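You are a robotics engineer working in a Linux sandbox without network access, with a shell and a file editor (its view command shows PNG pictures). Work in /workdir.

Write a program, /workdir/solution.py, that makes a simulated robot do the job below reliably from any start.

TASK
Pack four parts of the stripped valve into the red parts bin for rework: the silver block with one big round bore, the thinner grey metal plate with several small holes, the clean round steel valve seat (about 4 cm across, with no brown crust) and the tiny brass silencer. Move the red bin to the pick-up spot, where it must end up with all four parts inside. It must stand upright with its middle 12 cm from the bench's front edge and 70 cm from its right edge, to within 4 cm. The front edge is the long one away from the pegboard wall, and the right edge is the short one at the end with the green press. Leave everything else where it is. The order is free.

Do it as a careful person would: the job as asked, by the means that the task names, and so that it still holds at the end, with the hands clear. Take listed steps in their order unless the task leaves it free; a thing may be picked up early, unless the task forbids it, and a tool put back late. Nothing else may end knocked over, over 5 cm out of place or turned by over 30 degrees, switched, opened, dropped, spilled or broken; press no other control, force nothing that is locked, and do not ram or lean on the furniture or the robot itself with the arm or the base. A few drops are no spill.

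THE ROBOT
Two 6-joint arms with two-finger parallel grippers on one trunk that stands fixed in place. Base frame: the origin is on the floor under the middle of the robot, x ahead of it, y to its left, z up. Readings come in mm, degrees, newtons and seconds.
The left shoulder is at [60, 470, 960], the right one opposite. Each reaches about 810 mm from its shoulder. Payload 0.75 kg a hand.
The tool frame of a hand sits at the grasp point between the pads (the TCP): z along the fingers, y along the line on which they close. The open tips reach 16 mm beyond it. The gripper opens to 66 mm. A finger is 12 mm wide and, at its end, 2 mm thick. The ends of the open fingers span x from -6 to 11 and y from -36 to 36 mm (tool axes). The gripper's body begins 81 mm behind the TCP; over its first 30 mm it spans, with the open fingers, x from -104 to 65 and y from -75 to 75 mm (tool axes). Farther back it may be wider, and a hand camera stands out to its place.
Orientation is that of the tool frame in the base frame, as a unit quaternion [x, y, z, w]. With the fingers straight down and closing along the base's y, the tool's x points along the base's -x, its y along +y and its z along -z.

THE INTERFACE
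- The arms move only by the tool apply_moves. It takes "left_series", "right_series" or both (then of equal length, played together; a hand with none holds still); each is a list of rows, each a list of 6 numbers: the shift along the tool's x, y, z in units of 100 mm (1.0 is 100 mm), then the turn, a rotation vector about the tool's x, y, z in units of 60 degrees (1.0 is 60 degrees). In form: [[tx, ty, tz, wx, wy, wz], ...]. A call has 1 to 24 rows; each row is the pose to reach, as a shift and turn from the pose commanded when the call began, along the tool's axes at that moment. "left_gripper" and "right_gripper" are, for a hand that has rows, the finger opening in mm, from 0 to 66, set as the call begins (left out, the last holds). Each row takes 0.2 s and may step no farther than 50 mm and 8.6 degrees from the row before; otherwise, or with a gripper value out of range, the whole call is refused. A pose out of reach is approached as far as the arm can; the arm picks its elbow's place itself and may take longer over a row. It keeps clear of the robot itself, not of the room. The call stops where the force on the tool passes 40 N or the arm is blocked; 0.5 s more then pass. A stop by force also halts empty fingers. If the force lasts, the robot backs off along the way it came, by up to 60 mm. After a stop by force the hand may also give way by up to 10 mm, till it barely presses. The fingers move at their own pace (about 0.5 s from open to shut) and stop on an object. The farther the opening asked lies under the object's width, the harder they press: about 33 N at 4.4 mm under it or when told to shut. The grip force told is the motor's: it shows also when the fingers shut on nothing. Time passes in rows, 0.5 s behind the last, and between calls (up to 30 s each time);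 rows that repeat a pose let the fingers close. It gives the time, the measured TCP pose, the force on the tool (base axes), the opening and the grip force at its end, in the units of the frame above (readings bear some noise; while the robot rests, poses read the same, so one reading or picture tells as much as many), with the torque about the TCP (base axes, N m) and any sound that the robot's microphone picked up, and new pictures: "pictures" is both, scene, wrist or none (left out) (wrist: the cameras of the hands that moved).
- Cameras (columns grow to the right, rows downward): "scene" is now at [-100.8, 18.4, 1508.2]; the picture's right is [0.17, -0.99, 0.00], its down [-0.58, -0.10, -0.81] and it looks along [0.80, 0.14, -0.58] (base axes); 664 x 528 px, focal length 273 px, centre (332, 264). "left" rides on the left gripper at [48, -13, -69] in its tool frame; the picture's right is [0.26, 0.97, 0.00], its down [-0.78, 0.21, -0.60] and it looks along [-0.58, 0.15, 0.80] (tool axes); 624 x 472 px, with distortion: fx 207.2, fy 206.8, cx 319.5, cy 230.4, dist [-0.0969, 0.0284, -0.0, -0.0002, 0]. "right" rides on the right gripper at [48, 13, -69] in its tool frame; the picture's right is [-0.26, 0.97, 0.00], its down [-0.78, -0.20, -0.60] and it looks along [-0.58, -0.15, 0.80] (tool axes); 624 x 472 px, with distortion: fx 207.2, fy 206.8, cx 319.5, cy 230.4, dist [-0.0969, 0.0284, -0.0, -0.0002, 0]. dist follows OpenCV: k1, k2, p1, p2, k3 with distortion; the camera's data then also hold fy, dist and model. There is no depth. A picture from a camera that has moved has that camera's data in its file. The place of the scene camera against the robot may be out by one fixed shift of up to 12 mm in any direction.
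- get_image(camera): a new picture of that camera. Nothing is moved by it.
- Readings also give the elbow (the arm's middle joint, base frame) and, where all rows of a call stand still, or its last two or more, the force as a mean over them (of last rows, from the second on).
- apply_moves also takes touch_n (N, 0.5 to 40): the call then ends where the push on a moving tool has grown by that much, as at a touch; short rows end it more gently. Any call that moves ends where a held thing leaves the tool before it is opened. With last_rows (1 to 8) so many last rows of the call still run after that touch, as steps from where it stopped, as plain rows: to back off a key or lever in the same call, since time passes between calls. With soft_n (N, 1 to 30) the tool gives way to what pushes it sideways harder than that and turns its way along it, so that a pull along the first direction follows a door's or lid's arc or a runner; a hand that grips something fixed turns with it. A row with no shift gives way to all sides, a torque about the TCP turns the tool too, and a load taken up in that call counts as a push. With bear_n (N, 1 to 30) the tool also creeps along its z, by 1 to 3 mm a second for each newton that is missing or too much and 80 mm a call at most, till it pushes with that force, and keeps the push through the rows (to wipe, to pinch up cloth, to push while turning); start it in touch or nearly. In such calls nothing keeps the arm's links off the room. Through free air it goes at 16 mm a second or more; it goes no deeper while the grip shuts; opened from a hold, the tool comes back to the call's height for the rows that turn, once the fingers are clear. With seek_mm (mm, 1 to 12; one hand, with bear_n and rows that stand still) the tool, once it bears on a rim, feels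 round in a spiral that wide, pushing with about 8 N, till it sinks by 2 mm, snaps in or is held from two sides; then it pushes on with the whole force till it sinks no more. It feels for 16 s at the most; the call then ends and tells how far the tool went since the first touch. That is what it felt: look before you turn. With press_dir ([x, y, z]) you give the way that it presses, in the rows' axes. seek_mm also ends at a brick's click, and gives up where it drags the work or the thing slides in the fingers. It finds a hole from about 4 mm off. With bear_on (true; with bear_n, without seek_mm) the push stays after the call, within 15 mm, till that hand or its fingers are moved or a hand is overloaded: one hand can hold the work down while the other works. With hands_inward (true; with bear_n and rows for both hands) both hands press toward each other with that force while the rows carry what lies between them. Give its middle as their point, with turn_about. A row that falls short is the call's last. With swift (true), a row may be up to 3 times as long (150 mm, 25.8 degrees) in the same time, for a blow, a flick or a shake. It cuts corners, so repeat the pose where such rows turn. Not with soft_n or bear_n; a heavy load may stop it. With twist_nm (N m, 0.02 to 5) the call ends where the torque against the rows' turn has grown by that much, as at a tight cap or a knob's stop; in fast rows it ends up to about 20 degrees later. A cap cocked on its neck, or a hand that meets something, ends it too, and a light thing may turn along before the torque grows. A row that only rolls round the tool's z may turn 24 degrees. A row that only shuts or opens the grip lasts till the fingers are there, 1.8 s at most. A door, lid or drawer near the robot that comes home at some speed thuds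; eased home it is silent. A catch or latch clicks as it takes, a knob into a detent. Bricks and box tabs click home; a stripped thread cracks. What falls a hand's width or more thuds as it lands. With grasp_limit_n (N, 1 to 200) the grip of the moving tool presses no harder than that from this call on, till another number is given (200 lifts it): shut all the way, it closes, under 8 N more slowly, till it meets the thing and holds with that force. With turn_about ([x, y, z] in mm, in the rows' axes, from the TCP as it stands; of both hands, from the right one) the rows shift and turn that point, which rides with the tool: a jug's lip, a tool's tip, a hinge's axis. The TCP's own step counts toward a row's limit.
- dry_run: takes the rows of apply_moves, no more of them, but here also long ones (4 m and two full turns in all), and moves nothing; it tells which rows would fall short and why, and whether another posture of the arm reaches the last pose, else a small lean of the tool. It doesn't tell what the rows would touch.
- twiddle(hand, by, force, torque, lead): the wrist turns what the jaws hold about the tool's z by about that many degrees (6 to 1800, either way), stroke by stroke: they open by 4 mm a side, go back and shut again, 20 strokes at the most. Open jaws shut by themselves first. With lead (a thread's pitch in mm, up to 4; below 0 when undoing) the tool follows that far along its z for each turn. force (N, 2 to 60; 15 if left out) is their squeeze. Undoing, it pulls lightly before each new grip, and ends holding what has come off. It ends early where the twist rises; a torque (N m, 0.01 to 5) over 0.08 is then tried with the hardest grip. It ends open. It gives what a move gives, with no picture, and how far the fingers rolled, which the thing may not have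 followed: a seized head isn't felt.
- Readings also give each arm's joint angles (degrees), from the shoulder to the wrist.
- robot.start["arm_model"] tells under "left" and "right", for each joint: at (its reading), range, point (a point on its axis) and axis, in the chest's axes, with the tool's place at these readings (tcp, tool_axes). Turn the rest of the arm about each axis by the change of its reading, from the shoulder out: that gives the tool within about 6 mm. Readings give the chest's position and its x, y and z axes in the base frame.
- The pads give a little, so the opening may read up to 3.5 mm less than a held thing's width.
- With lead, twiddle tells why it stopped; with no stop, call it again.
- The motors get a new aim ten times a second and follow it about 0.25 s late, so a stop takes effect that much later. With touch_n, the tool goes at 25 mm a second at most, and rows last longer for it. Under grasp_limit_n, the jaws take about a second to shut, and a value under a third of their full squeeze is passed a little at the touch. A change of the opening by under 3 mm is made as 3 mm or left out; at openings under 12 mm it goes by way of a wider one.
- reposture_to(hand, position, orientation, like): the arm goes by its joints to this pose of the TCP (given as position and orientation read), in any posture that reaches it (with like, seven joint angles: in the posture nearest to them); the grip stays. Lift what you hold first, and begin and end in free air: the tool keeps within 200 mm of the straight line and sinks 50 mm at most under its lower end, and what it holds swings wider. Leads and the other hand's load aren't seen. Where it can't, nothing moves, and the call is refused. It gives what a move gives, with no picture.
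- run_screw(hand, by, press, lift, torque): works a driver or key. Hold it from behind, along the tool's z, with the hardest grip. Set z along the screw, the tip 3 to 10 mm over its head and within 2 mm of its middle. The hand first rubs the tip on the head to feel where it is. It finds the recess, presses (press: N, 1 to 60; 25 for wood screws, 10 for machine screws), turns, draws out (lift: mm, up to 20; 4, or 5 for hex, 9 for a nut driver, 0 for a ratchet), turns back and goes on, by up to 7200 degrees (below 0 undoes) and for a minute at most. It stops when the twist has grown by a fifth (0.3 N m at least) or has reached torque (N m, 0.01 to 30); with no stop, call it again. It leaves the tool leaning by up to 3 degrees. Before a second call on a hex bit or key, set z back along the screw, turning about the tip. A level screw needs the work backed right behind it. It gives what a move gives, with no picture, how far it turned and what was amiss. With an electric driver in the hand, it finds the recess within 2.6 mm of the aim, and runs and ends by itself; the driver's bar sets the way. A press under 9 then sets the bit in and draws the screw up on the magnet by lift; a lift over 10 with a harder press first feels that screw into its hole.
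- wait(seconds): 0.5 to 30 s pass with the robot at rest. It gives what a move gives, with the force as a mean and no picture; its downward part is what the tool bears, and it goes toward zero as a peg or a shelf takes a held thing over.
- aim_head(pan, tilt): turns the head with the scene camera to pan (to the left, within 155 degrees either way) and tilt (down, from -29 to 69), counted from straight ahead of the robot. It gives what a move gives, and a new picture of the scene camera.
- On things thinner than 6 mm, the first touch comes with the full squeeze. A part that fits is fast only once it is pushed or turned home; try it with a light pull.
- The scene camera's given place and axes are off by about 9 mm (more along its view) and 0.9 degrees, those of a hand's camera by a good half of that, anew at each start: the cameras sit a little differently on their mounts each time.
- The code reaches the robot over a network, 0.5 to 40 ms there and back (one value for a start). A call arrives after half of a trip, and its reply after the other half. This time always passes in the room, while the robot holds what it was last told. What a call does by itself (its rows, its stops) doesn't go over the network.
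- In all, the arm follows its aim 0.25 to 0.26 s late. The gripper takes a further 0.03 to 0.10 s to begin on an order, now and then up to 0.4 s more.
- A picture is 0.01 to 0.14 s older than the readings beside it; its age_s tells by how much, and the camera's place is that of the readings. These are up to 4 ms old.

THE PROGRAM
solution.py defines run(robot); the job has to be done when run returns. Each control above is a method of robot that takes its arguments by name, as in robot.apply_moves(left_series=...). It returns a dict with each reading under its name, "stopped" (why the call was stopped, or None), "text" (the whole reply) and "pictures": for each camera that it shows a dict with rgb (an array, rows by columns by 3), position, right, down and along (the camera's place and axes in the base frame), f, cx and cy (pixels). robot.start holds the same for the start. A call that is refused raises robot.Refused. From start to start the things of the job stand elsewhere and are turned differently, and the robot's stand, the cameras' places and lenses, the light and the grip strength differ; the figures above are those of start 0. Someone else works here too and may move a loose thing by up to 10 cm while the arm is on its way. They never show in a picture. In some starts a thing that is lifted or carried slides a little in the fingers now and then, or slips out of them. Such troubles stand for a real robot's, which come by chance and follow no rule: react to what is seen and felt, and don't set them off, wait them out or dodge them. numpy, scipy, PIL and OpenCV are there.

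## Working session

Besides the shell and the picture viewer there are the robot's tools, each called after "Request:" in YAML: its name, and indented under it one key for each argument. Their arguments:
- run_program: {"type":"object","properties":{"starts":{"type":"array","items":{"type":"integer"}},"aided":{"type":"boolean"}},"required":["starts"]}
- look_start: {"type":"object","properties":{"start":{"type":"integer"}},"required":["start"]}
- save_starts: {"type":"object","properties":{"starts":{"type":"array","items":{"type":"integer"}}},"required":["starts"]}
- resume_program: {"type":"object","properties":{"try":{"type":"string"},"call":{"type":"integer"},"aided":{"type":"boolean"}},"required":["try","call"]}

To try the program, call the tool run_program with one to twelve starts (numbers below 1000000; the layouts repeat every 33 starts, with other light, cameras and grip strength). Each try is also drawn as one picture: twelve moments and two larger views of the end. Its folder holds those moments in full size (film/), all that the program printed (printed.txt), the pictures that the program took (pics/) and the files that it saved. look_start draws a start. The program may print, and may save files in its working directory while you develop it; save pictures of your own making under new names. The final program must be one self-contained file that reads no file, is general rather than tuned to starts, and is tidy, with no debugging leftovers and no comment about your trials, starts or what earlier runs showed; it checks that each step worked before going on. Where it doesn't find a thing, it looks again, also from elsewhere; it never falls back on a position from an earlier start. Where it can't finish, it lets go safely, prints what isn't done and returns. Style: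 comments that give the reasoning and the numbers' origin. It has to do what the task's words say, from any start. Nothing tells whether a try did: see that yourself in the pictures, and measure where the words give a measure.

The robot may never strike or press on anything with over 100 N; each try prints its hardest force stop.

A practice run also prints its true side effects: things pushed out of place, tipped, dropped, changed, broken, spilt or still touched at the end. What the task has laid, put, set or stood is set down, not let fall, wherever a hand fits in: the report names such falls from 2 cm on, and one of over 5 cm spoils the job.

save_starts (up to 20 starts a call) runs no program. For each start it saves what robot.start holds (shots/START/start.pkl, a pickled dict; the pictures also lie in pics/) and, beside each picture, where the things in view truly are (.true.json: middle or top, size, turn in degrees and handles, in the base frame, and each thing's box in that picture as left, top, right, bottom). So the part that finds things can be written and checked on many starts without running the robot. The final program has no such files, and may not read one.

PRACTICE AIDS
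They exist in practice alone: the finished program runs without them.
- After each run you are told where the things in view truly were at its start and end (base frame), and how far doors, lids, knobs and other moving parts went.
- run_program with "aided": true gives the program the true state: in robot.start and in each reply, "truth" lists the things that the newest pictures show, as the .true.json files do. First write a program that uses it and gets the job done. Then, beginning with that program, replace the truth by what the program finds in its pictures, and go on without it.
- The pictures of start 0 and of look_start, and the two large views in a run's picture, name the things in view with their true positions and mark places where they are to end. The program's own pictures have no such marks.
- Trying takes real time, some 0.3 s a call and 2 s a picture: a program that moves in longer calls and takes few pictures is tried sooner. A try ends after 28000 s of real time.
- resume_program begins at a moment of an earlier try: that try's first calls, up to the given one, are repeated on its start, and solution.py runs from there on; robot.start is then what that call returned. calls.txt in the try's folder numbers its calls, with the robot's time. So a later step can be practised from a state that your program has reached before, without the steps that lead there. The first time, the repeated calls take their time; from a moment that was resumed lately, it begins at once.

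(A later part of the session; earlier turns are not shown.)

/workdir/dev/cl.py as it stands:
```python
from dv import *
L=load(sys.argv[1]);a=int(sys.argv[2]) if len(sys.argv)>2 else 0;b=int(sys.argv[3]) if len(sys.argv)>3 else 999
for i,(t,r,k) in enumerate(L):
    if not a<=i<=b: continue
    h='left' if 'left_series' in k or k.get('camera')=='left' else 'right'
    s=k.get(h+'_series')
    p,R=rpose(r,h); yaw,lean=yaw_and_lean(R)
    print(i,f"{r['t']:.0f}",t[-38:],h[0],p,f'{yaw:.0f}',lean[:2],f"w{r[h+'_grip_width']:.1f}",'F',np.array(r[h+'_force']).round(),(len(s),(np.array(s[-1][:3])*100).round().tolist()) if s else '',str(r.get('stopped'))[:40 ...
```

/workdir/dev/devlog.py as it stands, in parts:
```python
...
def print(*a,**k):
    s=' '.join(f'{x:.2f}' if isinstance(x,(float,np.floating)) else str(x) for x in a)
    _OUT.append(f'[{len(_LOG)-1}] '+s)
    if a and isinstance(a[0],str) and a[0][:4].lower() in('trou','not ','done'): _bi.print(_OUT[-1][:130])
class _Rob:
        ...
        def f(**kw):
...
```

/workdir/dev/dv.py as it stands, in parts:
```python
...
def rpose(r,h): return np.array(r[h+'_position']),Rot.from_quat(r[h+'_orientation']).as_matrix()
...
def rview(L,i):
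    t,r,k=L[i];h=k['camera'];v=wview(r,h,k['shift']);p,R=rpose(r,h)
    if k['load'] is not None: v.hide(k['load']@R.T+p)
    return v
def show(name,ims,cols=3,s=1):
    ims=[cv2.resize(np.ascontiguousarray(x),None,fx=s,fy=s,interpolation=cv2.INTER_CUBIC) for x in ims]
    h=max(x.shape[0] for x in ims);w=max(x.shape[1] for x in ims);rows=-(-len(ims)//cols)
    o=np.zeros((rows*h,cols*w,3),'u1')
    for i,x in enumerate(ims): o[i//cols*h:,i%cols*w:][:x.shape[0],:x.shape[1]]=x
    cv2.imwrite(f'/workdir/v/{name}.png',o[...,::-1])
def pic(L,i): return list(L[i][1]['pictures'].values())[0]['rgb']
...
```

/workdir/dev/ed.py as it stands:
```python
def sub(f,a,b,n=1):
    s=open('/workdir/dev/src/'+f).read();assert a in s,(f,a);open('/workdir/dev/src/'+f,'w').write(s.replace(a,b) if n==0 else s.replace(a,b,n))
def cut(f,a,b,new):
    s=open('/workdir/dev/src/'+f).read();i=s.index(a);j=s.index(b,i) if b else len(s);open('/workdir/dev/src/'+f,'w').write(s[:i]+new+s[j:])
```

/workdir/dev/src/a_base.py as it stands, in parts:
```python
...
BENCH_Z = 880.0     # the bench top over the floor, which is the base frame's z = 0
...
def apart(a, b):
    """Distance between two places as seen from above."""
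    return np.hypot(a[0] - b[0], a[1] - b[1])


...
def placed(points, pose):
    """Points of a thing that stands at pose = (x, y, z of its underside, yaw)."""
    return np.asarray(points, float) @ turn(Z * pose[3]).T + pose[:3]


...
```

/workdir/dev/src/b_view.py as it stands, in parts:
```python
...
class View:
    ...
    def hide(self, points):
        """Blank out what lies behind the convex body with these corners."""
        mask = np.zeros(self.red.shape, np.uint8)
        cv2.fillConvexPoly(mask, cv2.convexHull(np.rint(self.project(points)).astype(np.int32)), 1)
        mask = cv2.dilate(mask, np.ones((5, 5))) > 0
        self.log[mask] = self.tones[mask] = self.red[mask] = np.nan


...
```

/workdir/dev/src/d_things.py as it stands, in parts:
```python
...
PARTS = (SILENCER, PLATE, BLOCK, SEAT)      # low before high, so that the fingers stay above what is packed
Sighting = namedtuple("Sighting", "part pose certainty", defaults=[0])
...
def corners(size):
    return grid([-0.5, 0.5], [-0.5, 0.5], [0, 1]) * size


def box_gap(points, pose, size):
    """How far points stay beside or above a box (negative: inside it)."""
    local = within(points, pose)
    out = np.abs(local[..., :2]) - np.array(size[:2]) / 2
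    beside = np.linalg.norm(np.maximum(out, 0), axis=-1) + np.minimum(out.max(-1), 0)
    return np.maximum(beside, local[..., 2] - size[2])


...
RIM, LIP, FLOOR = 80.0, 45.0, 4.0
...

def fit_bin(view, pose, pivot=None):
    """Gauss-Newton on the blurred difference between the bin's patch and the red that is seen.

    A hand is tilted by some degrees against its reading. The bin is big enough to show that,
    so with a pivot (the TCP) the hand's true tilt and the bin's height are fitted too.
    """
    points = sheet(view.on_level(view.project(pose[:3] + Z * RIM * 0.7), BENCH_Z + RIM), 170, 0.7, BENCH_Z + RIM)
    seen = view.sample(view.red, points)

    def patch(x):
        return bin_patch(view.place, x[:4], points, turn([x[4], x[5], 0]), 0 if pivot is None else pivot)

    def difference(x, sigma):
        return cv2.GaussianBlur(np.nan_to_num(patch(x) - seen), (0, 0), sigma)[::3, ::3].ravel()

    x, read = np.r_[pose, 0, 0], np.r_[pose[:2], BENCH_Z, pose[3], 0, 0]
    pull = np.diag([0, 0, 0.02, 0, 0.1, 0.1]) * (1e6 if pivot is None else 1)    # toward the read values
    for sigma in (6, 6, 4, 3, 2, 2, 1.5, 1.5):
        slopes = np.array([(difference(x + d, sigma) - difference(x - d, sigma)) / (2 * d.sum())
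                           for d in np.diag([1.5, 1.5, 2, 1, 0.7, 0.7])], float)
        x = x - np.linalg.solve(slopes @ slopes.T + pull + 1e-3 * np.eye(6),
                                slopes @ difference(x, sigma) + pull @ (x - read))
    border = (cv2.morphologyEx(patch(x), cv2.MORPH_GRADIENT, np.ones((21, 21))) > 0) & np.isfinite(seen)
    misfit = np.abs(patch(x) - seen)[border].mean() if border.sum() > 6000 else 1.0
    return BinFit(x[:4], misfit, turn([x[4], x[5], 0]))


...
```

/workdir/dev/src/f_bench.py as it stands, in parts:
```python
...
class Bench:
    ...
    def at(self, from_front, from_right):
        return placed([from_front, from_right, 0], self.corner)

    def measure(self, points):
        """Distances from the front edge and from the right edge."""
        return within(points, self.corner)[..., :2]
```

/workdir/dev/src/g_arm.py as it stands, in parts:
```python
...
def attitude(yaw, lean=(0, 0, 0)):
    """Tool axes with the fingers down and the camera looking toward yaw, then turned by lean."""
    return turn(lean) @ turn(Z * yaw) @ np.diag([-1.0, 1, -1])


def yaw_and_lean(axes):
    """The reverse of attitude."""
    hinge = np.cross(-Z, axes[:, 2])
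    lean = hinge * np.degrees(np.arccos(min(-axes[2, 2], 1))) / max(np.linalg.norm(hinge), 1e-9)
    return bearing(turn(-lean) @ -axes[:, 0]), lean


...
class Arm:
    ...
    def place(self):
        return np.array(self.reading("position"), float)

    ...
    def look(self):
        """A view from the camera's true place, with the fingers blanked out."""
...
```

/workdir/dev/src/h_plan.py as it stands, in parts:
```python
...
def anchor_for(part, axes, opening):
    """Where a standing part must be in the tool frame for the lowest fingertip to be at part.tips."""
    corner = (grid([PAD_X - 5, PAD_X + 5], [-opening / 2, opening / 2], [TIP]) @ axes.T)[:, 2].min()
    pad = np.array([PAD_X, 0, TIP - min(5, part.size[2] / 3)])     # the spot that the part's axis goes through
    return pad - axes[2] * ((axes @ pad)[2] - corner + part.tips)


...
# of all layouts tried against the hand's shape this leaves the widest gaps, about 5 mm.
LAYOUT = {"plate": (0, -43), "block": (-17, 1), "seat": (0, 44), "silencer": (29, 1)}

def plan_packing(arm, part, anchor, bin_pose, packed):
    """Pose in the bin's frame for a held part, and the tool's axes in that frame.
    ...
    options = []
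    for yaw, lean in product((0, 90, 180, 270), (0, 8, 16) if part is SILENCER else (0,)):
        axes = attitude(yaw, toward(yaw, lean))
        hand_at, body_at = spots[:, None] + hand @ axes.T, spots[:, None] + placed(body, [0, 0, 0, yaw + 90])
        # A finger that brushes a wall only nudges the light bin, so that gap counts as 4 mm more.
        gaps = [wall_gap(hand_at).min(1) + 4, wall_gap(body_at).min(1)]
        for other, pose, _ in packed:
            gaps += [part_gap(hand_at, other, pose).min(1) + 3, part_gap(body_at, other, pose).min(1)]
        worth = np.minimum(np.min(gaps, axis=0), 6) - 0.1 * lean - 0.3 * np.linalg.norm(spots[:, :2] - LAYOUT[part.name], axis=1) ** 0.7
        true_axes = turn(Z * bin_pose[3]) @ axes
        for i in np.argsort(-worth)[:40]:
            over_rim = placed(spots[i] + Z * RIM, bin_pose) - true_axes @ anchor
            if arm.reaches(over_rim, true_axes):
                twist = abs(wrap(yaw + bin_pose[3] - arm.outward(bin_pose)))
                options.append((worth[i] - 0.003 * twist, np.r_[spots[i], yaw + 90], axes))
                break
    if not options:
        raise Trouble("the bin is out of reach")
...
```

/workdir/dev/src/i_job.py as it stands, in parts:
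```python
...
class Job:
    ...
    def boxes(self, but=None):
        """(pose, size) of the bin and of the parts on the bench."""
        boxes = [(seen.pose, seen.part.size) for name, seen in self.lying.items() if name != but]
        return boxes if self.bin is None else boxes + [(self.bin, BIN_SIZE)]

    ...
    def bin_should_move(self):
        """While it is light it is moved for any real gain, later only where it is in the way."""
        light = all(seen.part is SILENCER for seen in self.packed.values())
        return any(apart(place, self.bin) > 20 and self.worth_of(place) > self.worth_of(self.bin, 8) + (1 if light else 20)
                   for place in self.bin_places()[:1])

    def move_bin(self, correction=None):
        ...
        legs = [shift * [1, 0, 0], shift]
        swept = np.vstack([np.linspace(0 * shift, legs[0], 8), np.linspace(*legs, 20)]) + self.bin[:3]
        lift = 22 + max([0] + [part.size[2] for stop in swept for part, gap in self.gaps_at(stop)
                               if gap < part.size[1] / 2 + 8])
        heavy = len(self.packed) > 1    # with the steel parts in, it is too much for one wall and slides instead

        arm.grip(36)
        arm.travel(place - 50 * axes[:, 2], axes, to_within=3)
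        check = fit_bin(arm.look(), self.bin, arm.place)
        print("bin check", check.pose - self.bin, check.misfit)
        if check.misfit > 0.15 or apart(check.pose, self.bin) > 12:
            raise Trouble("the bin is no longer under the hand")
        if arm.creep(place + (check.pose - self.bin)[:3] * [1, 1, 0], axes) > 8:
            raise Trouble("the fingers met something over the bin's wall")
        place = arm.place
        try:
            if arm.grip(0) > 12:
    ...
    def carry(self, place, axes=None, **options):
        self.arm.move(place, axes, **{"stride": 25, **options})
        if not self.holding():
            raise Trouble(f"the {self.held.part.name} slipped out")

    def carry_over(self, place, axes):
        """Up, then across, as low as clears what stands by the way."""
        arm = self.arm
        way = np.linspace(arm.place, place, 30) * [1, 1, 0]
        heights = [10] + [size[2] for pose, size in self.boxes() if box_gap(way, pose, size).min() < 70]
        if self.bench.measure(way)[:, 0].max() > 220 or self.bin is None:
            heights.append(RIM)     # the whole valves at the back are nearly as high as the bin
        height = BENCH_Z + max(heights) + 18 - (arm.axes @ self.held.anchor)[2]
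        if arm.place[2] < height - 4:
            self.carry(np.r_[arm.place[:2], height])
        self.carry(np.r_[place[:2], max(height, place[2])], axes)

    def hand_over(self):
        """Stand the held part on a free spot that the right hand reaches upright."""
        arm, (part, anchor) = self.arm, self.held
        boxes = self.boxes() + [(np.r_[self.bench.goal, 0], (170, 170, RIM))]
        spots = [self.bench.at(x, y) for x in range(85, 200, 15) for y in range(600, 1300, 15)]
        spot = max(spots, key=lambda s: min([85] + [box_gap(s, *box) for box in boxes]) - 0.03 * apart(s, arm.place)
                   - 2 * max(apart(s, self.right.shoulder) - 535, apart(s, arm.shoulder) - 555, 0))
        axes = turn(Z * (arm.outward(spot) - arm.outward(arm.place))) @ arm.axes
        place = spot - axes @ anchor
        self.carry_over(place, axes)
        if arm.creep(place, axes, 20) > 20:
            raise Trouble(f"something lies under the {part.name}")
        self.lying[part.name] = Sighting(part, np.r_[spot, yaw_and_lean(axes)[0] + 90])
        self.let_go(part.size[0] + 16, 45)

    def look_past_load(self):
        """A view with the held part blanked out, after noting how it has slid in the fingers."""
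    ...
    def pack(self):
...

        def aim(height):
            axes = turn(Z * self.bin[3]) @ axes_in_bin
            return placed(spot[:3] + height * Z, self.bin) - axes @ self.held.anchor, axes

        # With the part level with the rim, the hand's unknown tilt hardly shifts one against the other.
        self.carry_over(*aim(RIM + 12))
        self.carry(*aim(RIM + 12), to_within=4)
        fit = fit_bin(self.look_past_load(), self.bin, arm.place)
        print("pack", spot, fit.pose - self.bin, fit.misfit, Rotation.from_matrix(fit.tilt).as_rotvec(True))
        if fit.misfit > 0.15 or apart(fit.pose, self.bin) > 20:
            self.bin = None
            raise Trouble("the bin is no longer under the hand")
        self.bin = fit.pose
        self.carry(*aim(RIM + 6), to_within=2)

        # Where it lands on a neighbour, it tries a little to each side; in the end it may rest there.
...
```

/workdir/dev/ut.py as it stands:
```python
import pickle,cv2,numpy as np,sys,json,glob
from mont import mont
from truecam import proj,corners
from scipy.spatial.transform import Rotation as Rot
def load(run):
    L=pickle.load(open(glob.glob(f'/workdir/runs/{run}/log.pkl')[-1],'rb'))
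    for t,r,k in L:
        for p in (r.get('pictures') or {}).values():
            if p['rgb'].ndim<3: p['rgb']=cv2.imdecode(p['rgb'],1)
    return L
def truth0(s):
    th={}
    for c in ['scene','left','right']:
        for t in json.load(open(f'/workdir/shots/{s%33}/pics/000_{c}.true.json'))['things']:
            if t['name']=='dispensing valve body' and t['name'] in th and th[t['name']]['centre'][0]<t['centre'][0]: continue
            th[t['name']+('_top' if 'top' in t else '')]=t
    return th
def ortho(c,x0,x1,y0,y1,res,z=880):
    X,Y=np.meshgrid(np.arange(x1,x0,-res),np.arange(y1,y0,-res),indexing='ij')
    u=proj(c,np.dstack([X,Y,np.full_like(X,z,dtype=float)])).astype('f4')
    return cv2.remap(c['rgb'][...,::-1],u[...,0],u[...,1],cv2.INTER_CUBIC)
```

```bash
cd /workdir/dev && cat ../runs/013_start1/out.txt; python cl.py 013_start1 443 456 | cut -c1-150; cat > t1.py <<'E'
from dv import *
L=load('013_start1')
ids=[i for i in range(len(L)) if L[i][1].get('pictures') and (i in(27,201) or 440<i<456)];print(ids)
show('a',[pic(L,i) for i in ids],3,.9)
E
python t1.py
```

```text
[27] bin check [-14.4 -28.3  -7.7  19.1] 0.44
[27] trouble: the bin is no longer under the hand
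[38] bin check [ 5.1  2.2  0.9 -0.5] 0.03
[52] bin carry 0.01 2.30
[55] bin carry 0.01 2.30
[58] bin carry 0.01 2.30
[75] fetch silencer (9, 9, 11) [ 543.9 -207.   880.     0. ] 0.39
[80] sight silencer [ 2.1 -7.3  0.   0. ] 0.47
[95] sight silencer [1.2 0.9 0.  0. ] 0.51
[95] off [ 0.6  1.9 -0.1]
[96] width 8.20
[102] pack [27.  2.  4. 90.] [-3.2  1.1 -0.7 -0.5] 0.02 [-0.8 -2.7  0. ]
[124] short 0.11 [1.6 0.4 0.1]
[130] packed {'silencer': array([  24.6,   -1. ,    4. , -108. ])}
[134] fetch plate (38, 61, 17) [400.2 133.7 878.7 537.6] 0.99
[139] sight plate [   1.9   11.7    1.9 -358.8] 0.93
[142] sight plate [0.6 0.3 1.9 0.2] 0.94
[151] sight plate [-0.2  3.8  1.3  3. ] 0.87
[151] off [ 5.3 -0.3 -0.1]
[157] sight plate [0.4 0.2 0.4 0.4] 0.82
[157] off [-0.   0.6  0.8]
[158] width 37.60
[181] fetch plate (38, 61, 17) [333.9  -5.8 877.  155.2] 0.99
[186] sight plate [ 4.5 -0.6  2.7  0. ] 0.99
[195] sight plate [1.2 0.1 0.2 0. ] 0.88
[195] off [-0.3 -2.  -0.1]
[196] width 38.00
[201] slid [-0.1 -1.1 -0.5] 0.05 0.71
[201] pack [  0. -40.   4. 360.] [26.4 15.4 -0.8 -0.3] 0.01 [ 0.5 -1.2  0. ]
[201] trouble: the bin is no longer under the hand
[234] fetch plate (38, 61, 17) [ 386.2 -111.6  877.5  125.6] 1.00
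[238] sight plate [  5.1  -2.5   0.8 359. ] 0.94
[246] sight plate [   1.9   -0.1    0.2 -359.8] 0.88
[246] off [-2.1 -1.9 -0.8]
[247] width 38.00
[252] slid [-0.3 -0.3 -1. ] 0.51 0.67
[252] pack [  0. -40.   4. 360.] [11.8  8.6 -1.3 -0. ] 0.01 [ 0.5 -1.5  0. ]
[270] short 13.24 [ 1.1  1.2 13.2]
[281] short -0.35 [ 0.6 -0.3 -0.4]
[287] packed {'silencer': array([  24.8,   -0.2,    4. , -107.9]), 'plate': array([  0.5, -43.5,   4. ,   0.5])}
[292] fetch block (38, 60, 29) [371.4  33.8 887.3 401.8] 0.97
[297] sight block [   3.5    8.3   -7.3 -179. ] 0.94
[299] sight block [   0.4    0.4    1.6 -179.8] 0.95
[309] sight block [ 1.6  3.9 -1.7 -0. ] 0.78
[309] off [1.3 4.8 2.7]
[310] width 38.30
[328] fetch block (38, 60, 29) [338.6 -12.  880.   31.2] 0.85
[333] sight block [ 2.9 -1.   0.5  0.4] 0.92
[346] sight block [ 1.4 -0.4  1.2 -0.4] 0.77
[346] off [ 2.9  0.8 -0.9]
[347] width 37.60
[352] slid [-0.7 -0.1  0.6] -0.47 0.69
[352] pack [-18.  16.   4.  90.] [-4.6 -2.4 -0.9 -0.2] 0.03 [-1.2 -0.4  0. ]
[373] short -1.07 [-0.7 -0.1 -1.1]
[379] packed {'silencer': array([  23.8,   -0.7,    4. , -108.1]), 'plate': array([  0.2, -43.7,   4. ,   0.5]), 'block': array([-17.6,  21.1,   4. , 270.5])}
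[384] fetch seat (36, 36, 39) [463.4 189.6 879.4   0. ] 0.98
[388] sight seat [-0.   9.   0.3  0. ] 1.00
[391] sight seat [ 0.3 -0.2  2.7  0. ] 0.98
[404] sight seat [ 1.   5.5 -4.   0. ] 0.77
[404] off [1.9 4.  4.4]
[408] sight seat [0.2 0.2 1.4 0. ] 0.82
[408] off [-0.1  0.8 -0.2]
[409] width 35.60
[426] fetch seat (36, 36, 39) [335.5  -4.1 876.7   0. ] 0.98
[431] sight seat [ 3.  -1.2  4.6  0. ] 0.99
[445] sight seat [2.7 1.3 0.7 0. ] 0.84
[445] off [-1.9 -2.   0.5]
[446] width 35.00
[448] trouble: stopped in row 5 (right hand): the held thing left the tool; the commanded pose is now the measured one
[452] trouble: the seat is not where it was
[570] bin at [106.3 709.8]
[570] not done ['silencer', 'plate', 'block']
[570] bench [ 247.1 -985.5  880.    -0. ] (array([ 6.5,  2.8, -1.5]), array([ 0.5, -0.3,  0.7])) cams [-2.5  1.2  0.9] 0.87 [-7.8 -7.7 12.5] 0.87
443 542 fetch/take/creep r [339.6  -2.9 916.7] 60 [ 0.1 -0.1] w53.5 F [4. 6. 6.] (2, [0.0, 3.0, 5.0]) 
444 543 fetch/take/creep r [339.4  -2.8 910.4] 60 [-0.1 -0.1] w53.5 F [3. 7. 6.] (2, [0.0, -2.0, 5.0]) 
445 543 fetch/take/sight/look r [339.4  -2.8 910.4] 60 [-0.1 -0.1] w53.5 F [3. 7. 6.]  
446 544 fetch/take/grip r [339.5  -2.9 910.2] 60 [ 0.1 -0.1] w35.0 F [ -9. -13.   1.] (3, [0.0, 0.0, 0.0]) 
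447 546 fetch/take/carry/move r [340.   -4.4 929. ] 60 [-0.3  0.3] w35.0 F [ -2.  -6. -10.] (5, [-2.0, -0.0, -42.0]) 
448 548 fetch/pack/carry_over/carry/move r [ 339.4   -5.8 1011.9] 60 [0.1 0.1] w0.0 F [ 6. 10.  5.] (5, [2.0, 0.0, -60.0]) stopped in row 5 (right han
449 549 recover/rise/move r [ 333.4  -16.5 1023.1] 60 [-0.6  0.4] w0.0 F [18. 30.  9.] (3, [13.0, 0.0, -24.0]) 
450 550 fetch/view_of/travel/move r [ 325.2  -25.9 1058.9] 59 [ 7.1 -4.3] w0.0 F [16. 25. 11.] (3, [12.0, 2.0, -35.0]) 
451 552 fetch/view_of/grip r [ 324.3  -25.9 1059.1] 59 [ 7.2 -4.3] w65.7 F [10. 17.  6.] (3, [0.0, 0.0, 0.0]) 
452 552 fetch/view_of/look r [ 324.3  -25.9 1059.1] 59 [ 7.2 -4.3] w65.7 F [10. 17.  6.]  
453 557 search/view_of/use/park/travel/move r [ 200.5 -687.5 1141.2] -50 [ 2.8 -0.3] w65.7 F [ -5.  10. -12.] (21, [604.0, -234.0, -181.0]) 
454 560 search/view_of/travel/move l [ 333.1  324.5 1090.2] -45 [-0.8 -2.4] w51.5 F [-10.   7.  -9.] (15, [190.0, -339.0, 65.0]) 
455 562 search/view_of/travel/move l [ 402.6  134.6 1078.8] -44 [-2.5 -2.8] w51.5 F [-16.  17. -12.] (7, [-180.0, -89.0, 19.0]) 
456 564 search/view_of/grip l [ 402.2  133.8 1079.1] -44 [-2.5 -2.8] w65.3 F [-9.  9. -5.] (3, [0.0, 0.0, 0.0]) 
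[27, 201, 445, 452]
```

View /workdir/v/a.png

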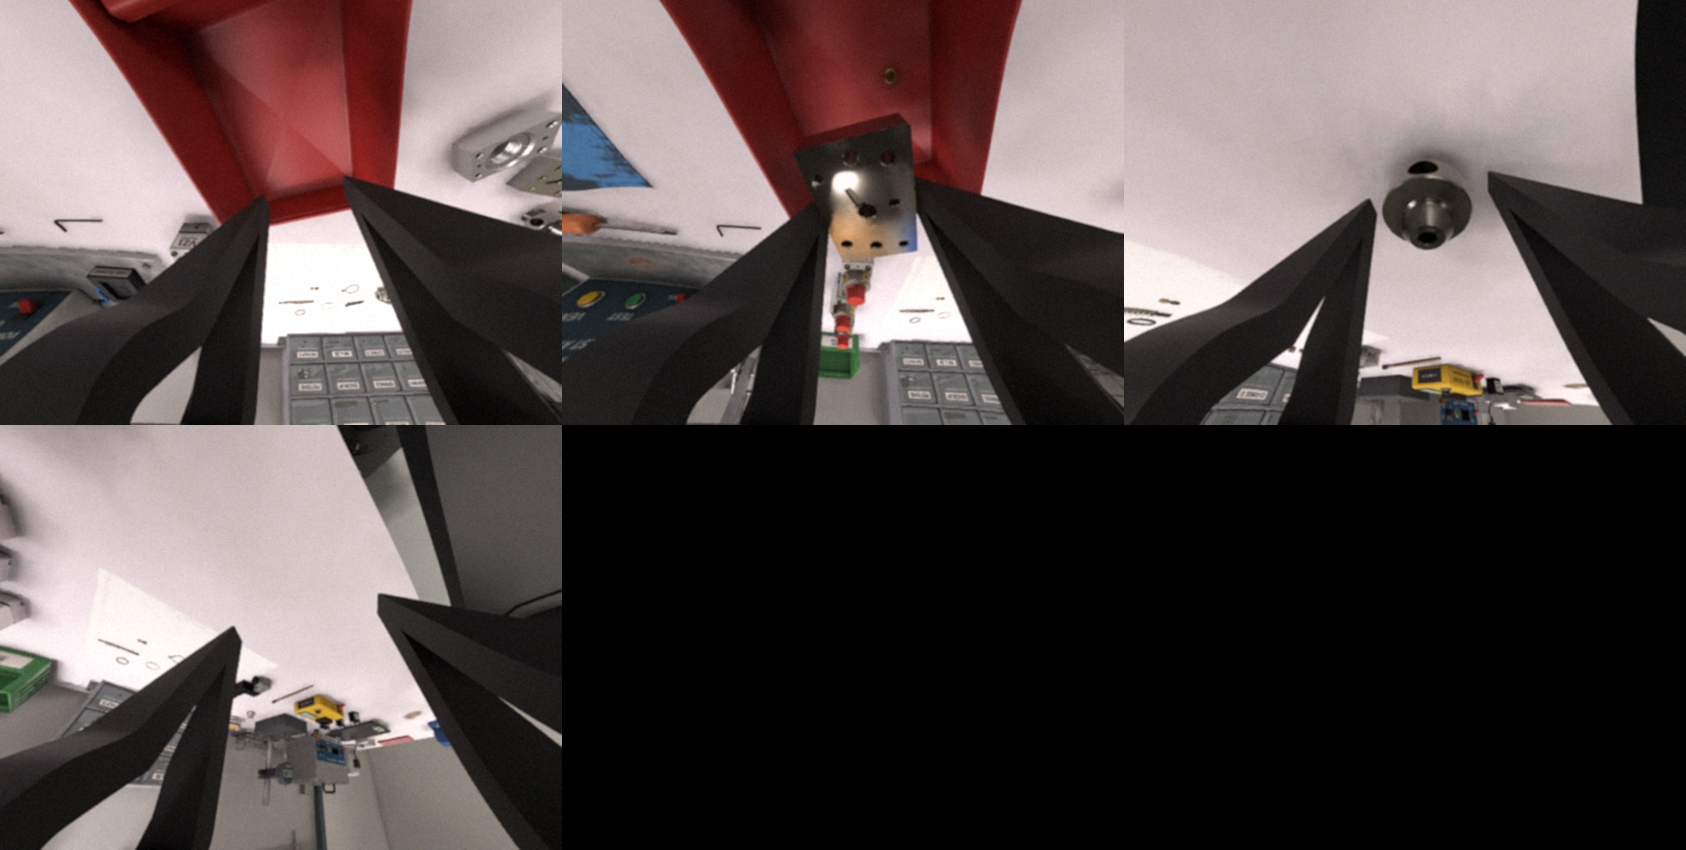

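```bash
cd /workdir/dev && python - <<'E'
from ed import *
cut('i_job.py','    def carry_over','    def hand_over','''    def carry_over(self, place, axes):
        """Carry the part to above place, rising only where something stands within 70 mm of its way."""
        arm = self.arm
        way = np.linspace(arm.place, place, 30) * [1, 1, 0]
        # The whole valves at the back are nearly as high as the bin.
        tops = [np.where((self.bench.measure(way)[:, 0] > 220) | (self.bin is None), RIM, 5)]
        tops += [np.where(box_gap(way, pose, size) < 70, size[2], 0) for pose, size in self.boxes()]
        way[:, 2] = BENCH_Z + np.maximum.accumulate(np.max(tops, axis=0)) + 14 - (arm.axes @ self.held.anchor)[2]
        for before, point in zip(np.vstack([arm.place, way]), way):
            if point[2] > max(before[2], arm.place[2] + 4):
                if apart(before, arm.place) > 15:
                    self.carry(np.r_[before[:2], arm.place[2]])
                self.carry(np.r_[arm.place[:2], point[2]], to_within=5)
        self.carry(np.r_[place[:2], max(arm.place[2], place[2])], axes)

''')
sub('i_job.py','''        spots = [self.bench.at(x, y) for x in range(85, 200, 15) for y in range(600, 1300, 15)]
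        spot = max(spots, key=lambda s: min([85] + [box_gap(s, *box) for box in boxes]) - 0.03 * apart(s, arm.place)
                   - 2 * max(apart(s, self.right.shoulder) - 535, apart(s, arm.shoulder) - 555, 0))
''','''
        def worth(spot):    # room round it, well back from the edge, a short way, and both arms' reach
            return (min([80] + [box_gap(spot, *box) for box in boxes]) + 0.1 * spot[0] - 0.02 * apart(spot, arm.place)
                    - 2 * max(apart(spot, self.right.shoulder) - 540, apart(spot, arm.shoulder) - 560, 0))

        spot = max((self.bench.at(x, y) for x in range(85, 200, 10) for y in range(600, 1300, 10)), key=worth)
''')
sub('i_job.py','apart(place, self.bin) > 20 and','apart(place, self.bin) > 15 and')
sub('d_things.py','def fit_bin(view, pose, pivot=None):','def fit_bin(view, pose, pivot=None, trust=0.0):')
sub('d_things.py','''height are fitted too.
''','''height are fitted too.
    A close view may show only two of the walls; with trust, the given place holds in what is left open.
''')
sub('d_things.py','pull = np.diag([0, 0, 0.02, 0, 0.1, 0.1]) * (1e6 if pivot is None else 1)    # toward the read values','pull = np.diag([trust, trust, 0.3, 0, 0.1, 0.1] if pivot is not None else [0, 0, 1e5, 0, 1e5, 1e5])')
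sub('i_job.py','fit_bin(arm.look(), self.bin, arm.place)','fit_bin(arm.look(), self.bin, arm.place, trust=0.5)')
sub('i_job.py','fit_bin(self.look_past_load(), self.bin, arm.place)','fit_bin(self.look_past_load(), self.bin, arm.place, trust=0.5)')
sub('h_plan.py','{"plate": (0, -43), "block": (-17, 1), "seat": (0, 44), "silencer": (29, 1)}','{"plate": (0, -42), "block": (-18, 6), "seat": (3, 48), "silencer": (30, 4)}')
sub('h_plan.py','''        worth = np.minimum(np.min(gaps, axis=0), 6) - 0.1 * lean - 0.3 * np.linalg.norm(spots[:, :2] - LAYOUT[part.name], axis=1) ** 0.7
''','''        worth = np.minimum(np.min(gaps, axis=0), 4) - 0.1 * lean
        worth -= np.linalg.norm(spots[:, :2] - LAYOUT[part.name], axis=1) ** 0.5
        worth -= 8 * (part.size[1] > 50 and yaw in (90, 270))     # lengthwise it would fill two rows
''')
E
cat > t1.py <<'E'
from dv import *
for run in ('013_start1','012_start9'):
  L=load(run)
  for i,(t,r,k) in enumerate(L):
    if 'camera' in k and ('past_load' in t or t.endswith('pack/look') or t=='move_bin/look') and r['right_position'][2]>990 and r['right_grip_width']>5:
        v=rview(L,i);p,R=rpose(r,'right')
        if k.get('held'):
            part=[x for x in PARTS if x.name==k['held'][0]][0];v.hide(placed(corners(np.add(part.size,4)),np.r_[p+R@k['held'][1],yaw_and_lean(R)[0]+90]))
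        print(i,t[-20:],*[(f.pose-k['bin'],round(float(f.misfit),2)) for f in (fit_bin(v,k['bin'],p,tr_) for tr_ in (.1,.5,2))])
class A: pass
arm=Arm(A(),'right');B=np.array([365,-240,880,-83.]);P=[]
for part in PARTS:
    s,a=plan_packing(arm,part,anchor_for(part,attitude(0),50),B,P);P.append(Sighting(part,s));print(part.name,s)
E
python t1.py | sed 's/array//g'
```

```text
27 move_bin/look (([ -3.6, -14.2,  -4.2,  16.9]), 0.44) (([ 1.5, -6.5, -0.5, 16.3]), 0.44) (([-0.6, -1.9,  0. , 15.7]), 0.43)
38 move_bin/look (([ 3.4,  1. , -0.8, -0.7]), 0.03) (([ 1.2,  0.4, -0.6, -0.8]), 0.04) (([ 0.3,  0.3,  0.1, -0.8]), 0.03)
102 /look_past_load/look (([-2.3,  0.8, -0.6, -0.3]), 0.02) (([-1.3,  0.6, -0.5, -0.1]), 0.02) (([-0.6,  0.2, -0.3,  0.2]), 0.03)
201 /look_past_load/look (([-0.7,  1.9, -1. , -0.4]), 0.01) (([-0.1,  0.6, -1.1, -0.3]), 0.02) (([-0.1,  0.2, -0.9, -0.4]), 0.01)
252 /look_past_load/look (([-0.7,  1.5, -1.2,  0. ]), 0.02) (([-0.2,  0.4, -1.4, -0. ]), 0.01) (([-0. ,  0.1, -1.1, -0.1]), 0.02)
352 /look_past_load/look (([-0.8, -1.1,  0.2, -0.1]), 0.02) (([-0.3, -0.9,  0.4, -0.3]), 0.03) (([ 0. , -0.5,  0.1, -0.2]), 0.03)
30 move_bin/look (([-1.8,  2.4, -2.2,  0.2]), 0.02) (([-0.8,  1.7, -2.8, -0.1]), 0.03) (([-0.2,  0.8, -4.1,  0.2]), 0.04)
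86 fetch/pack/look (([-3.1,  2. , -1.3,  0.5]), 0.04) (([-1.8,  0.4, -1.7,  0.1]), 0.05) (([-0.4,  0.3, -2.1,  0. ]), 0.04)
182 fetch/pack/look (([-2. ,  0.8, -1.5,  0.5]), 0.03) (([-0.8,  0.5, -0.5,  0.3]), 0.03) (([-0.3,  0.3, -0.3,  0.3]), 0.04)
277 fetch/pack/look (([-0.8,  2.4, -0.6,  0.5]), 0.02) (([ 0. ,  1.4, -0.8,  0.7]), 0.02) (([-0. ,  0.6, -0.4,  0.6]), 0.03)
374 move_bin/look (([-0.9,  2. , -2.3,  0.4]), 0.02) (([-0.2,  1.4, -3.1,  0.3]), 0.02) (([ 0. ,  0.6, -4.6,  0.2]), 0.03)
411 move_bin/look (([-0.5,  0.6, -2.3,  0.5]), 0.02) (([-0.1,  0.5, -2.4,  0.5]), 0.02) (([-0. ,  0.1, -2.6,  0.5]), 0.02)
silencer [30.  4.  4. 90.]
plate [  0. -42.   4. 270.]
block [-18.   6.   4. 270.]
seat [  3.  46.   4. 180.]
```

```bash
cd /workdir/dev; wc -l src/*.py; cat src/a_base.py src/b_view.py src/c_shape.py
```

```text
   51 src/a_base.py
   80 src/b_view.py
   71 src/c_shape.py
  265 src/d_things.py
   36 src/e_hand.py
   68 src/f_bench.py
  219 src/g_arm.py
   85 src/h_plan.py
  429 src/i_job.py
 1304 total
from collections import namedtuple
from copy import copy, deepcopy
from itertools import product

import cv2
import numpy as np
from scipy import ndimage, optimize
from scipy.spatial.transform import Rotation

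BENCH_Z = 880.0     # the bench top over the floor, which is the base frame's z = 0
X, Y, Z = np.eye(3)


class Trouble(Exception):
    """A step did not work; the job looks afresh and takes it up again."""


def turn(rotvec):
    return Rotation.from_rotvec(np.asarray(rotvec, float), degrees=True).as_matrix()


def heading(degrees):
    return np.array([np.cos(np.radians(degrees)), np.sin(np.radians(degrees)), 0.0])


def bearing(vector):
    return np.degrees(np.arctan2(vector[1], vector[0]))


def wrap(degrees, period=360):
    return (degrees + period / 2) % period - period / 2


def apart(a, b):
    """Distance between two places as seen from above."""
    return np.hypot(a[0] - b[0], a[1] - b[1])


def grid(*axes):
    return np.array(list(product(*axes)), float)


def placed(points, pose):
    """Points of a thing that stands at pose = (x, y, z of its underside, yaw)."""
    return np.asarray(points, float) @ turn(Z * pose[3]).T + pose[:3]


def within(points, pose):
    """The reverse of placed."""
    return (np.asarray(points, float) - pose[:3]) @ turn(Z * pose[3])


# ------------------------------------------------------------------ pictures

class View:
    """A picture, its camera, and three ways of seeing its colours.

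    log: logarithms of red, green and blue, in which a step doesn't depend on the light.
    tones: brightness and greenness. Bare metal is a little greener than the lilac bench even
      where it is just as bright, and a shadow is not; times 5 that counts like a plain step.
    red: 1 on the bin's plastic, 0 on anything grey, and a half where the two mix evenly.
    """

    def __init__(self, picture):
        rgb = picture["rgb"].astype(np.float32)
        self.log = np.log(rgb + 12)
        green = cv2.GaussianBlur(self.log[..., 1] - self.log[..., ::2].mean(2), (0, 0), 0.8)
        self.tones = np.dstack([self.log.mean(2), 5 * green])
        self.red = np.clip(((rgb[..., 0] - rgb[..., 1]) / (rgb[..., 0] + rgb[..., 1] + 25) - 0.11) / 0.12, 0, 1)
        self.warmth = np.median((self.log[..., 0] - self.log[..., 2])[self.red < 0.1])     # the colour cast
        self.place = np.array(picture["position"], float)
        self.axes = Rotation.from_matrix(np.c_[picture["right"], picture["down"], picture["along"]]).as_matrix()
        self.focal = np.array([picture["f"], picture.get("fy", picture["f"])])
        self.centre = np.array([picture["cx"], picture["cy"]]) - 0.5    # arrays count from a pixel's middle
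        self.k1, self.k2 = picture.get("dist", (0, 0))[:2]

    def moved(self, shift, rotvec=(0, 0, 0)):
        """The same picture with the camera shifted and turned along its own axes."""
        other = copy(self)
        other.place, other.axes = self.place + self.axes @ shift, self.axes @ turn(rotvec)
        return other

    def tilted(self, rotation, pivot):
        """The same picture with the camera turned about a point."""
        other = copy(self)
        other.place, other.axes = pivot + rotation @ (self.place - pivot), rotation @ self.axes
        return other

    def stretch(self, xy):
        r2 = (xy ** 2).sum(-1, keepdims=True)
        return 1 + self.k1 * r2 + self.k2 * r2 ** 2

    def project(self, points):
        seen = (np.asarray(points, float) - self.place) @ self.axes
        xy = seen[..., :2] / np.maximum(seen[..., 2:], 1e-3)
        return np.clip(xy * self.stretch(xy) * self.focal + self.centre, -1e4, 1e4)

    def on_level(self, pixels, z=BENCH_Z):
        """Where the rays through these pixels meet the height z."""
        xy = seen = (np.asarray(pixels, float) - self.centre) / self.focal
        for _ in range(8):
            xy = seen / self.stretch(xy)
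        rays = np.concatenate([xy, np.ones_like(xy[..., :1])], -1) @ self.axes.T
        return self.place + rays * (z - self.place[2]) / rays[..., 2:]

    def sample(self, image, points):
        """The image at a rows x columns array of points; NaN where they are out of sight."""
        uv = self.project(points).astype(np.float32)
        return cv2.remap(image, uv[..., 0], uv[..., 1], cv2.INTER_LINEAR, borderValue=(np.nan,) * 4)

    def hide(self, points):
        """Blank out what lies behind the convex body with these corners."""
        mask = np.zeros(self.red.shape, np.uint8)
        cv2.fillConvexPoly(mask, cv2.convexHull(np.rint(self.project(points)).astype(np.int32)), 1)
        mask = cv2.dilate(mask, np.ones((5, 5))) > 0
        self.log[mask] = self.tones[mask] = self.red[mask] = np.nan


def sheet(middle, reach, step, z):
    """A level square of points round middle; rows run along x and columns along y."""
    steps = np.arange(-reach, reach + step / 2, step)
    x, y = np.meshgrid(middle[0] + steps, middle[1] + steps, indexing="ij")
    return np.dstack([x, y, np.full_like(x, z)])


def blur(image, sigma):
    """Gaussian blur that leaves out the NaNs."""
    known = np.isfinite(image).astype(np.float32)
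    weight = cv2.GaussianBlur(known, (0, 0), sigma)
    return cv2.GaussianBlur(np.nan_to_num(image), (0, 0), sigma) / np.maximum(weight, 1e-6)


# ------------------------------------------------------------------ outlines

class Shape:
    """Outlines on a thing: points, outward normals, room on the inside, and if that is darker."""

    def __init__(self, *outlines):
        self.points, self.normals, self.room, self.dark = (np.concatenate(c) for c in zip(*outlines))

    def match(self, view, poses, gap):
        """For each pose, 0..1: how plainly the picture steps across the outlines, gap mm to each side."""
        cos, sin = np.cos(np.radians(poses[:, 3:])), np.sin(np.radians(poses[:, 3:]))
        across = np.minimum(gap, self.room)[:, None] * self.normals
        x, y, z = np.vstack([self.points + across, self.points - across]).T
        points = np.stack([cos * x - sin * y, sin * x + cos * y, z + 0 * cos], -1) + poses[:, None, :3]
        outside, inside = np.split(view.sample(view.tones, points), 2, axis=1)
        step = outside - inside
        step = np.where(self.dark, step[..., 0], np.hypot(step[..., 0], step[..., 1]))
        return np.nan_to_num(step / (np.abs(step) + 0.2)).mean(1)    # saturates, so no glint decides alone

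    def best(self, view, poses, gap):
        scores = self.match(view, poses, gap)
        return poses[scores.argmax()], scores.max()

    def refine(self, view, pose, twist=1.0):
        """Climb to the best pose near by. The thing's size in the picture gives its distance."""
        ray = placed(self.points.mean(0), pose) - view.place
        pixel = np.linalg.norm(ray) / view.focal[0]
        moves = grid(*[(0, -1, 1)] * 4) @ np.array([[1, 0, 0, 0], [0, 1, 0, 0], [*ray / 35, 0], [0, 0, 0, 2 * twist]])
        for size, gap in ((1.2, 2.5), (0.6, 1.5), (0.3, 1.0), (0.1, 1.0)):
            for _ in range(6):
                before = pose
                pose, _ = self.best(view, pose + size * moves, gap * pixel)
                if np.array_equal(pose, before):
                    break
        return pose

    def certainty(self, view, pose):
        """0..1: the edges are sharp, there is metal inside them, and the holes are dark."""
        points, normals = placed(self.points, pose), self.normals @ turn(Z * pose[3]).T
        gap = max(1.6 * np.linalg.norm(pose[:3] - view.place) / view.focal[0], 1.5)

        def step(offsets):
            return np.subtract(*view.sample(view.tones, np.array([points + offsets, points - offsets])))

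        across, along = (np.linalg.norm(step(gap * way), axis=1) for way in (normals, np.cross(Z, normals)))
        sharp = (across > 2 * along + 0.06)[~self.dark]
        metal = (step(5 * normals)[:, 1] < -0.07)[~self.dark]
        holes = (step(np.minimum(2 * gap, self.room)[:, None] * normals)[:, 0] > 0.12)[self.dark]
        return np.mean([signs.mean() for signs in (sharp, metal, holes) if len(signs)])


def outline(points, normals, room, dark):
    return points, normals, np.full(len(points), room), np.full(len(points), dark)


def circle(x, y, z, radius, count, dark):
    normals = np.array([heading(a) for a in np.arange(count) * 360 / count])
    return outline([x, y, z] + radius * normals, normals, radius, dark)


def line(start, end, normal, count, dark):
    points = np.linspace(start, end, 2 * count + 1)[1::2]
    return outline(points, np.tile(normal, (count, 1)), np.inf, dark)


def rectangle(width, length, z, dark):
    w, l = width / 2, length / 2
    return ([line((s * w, -l, z), (s * w, l, z), s * X, 10, dark) for s in (-1, 1)]
            + [line((-w, s * l, z), (w, s * l, z), s * Y, 7, dark) for s in (-1, 1)])
```

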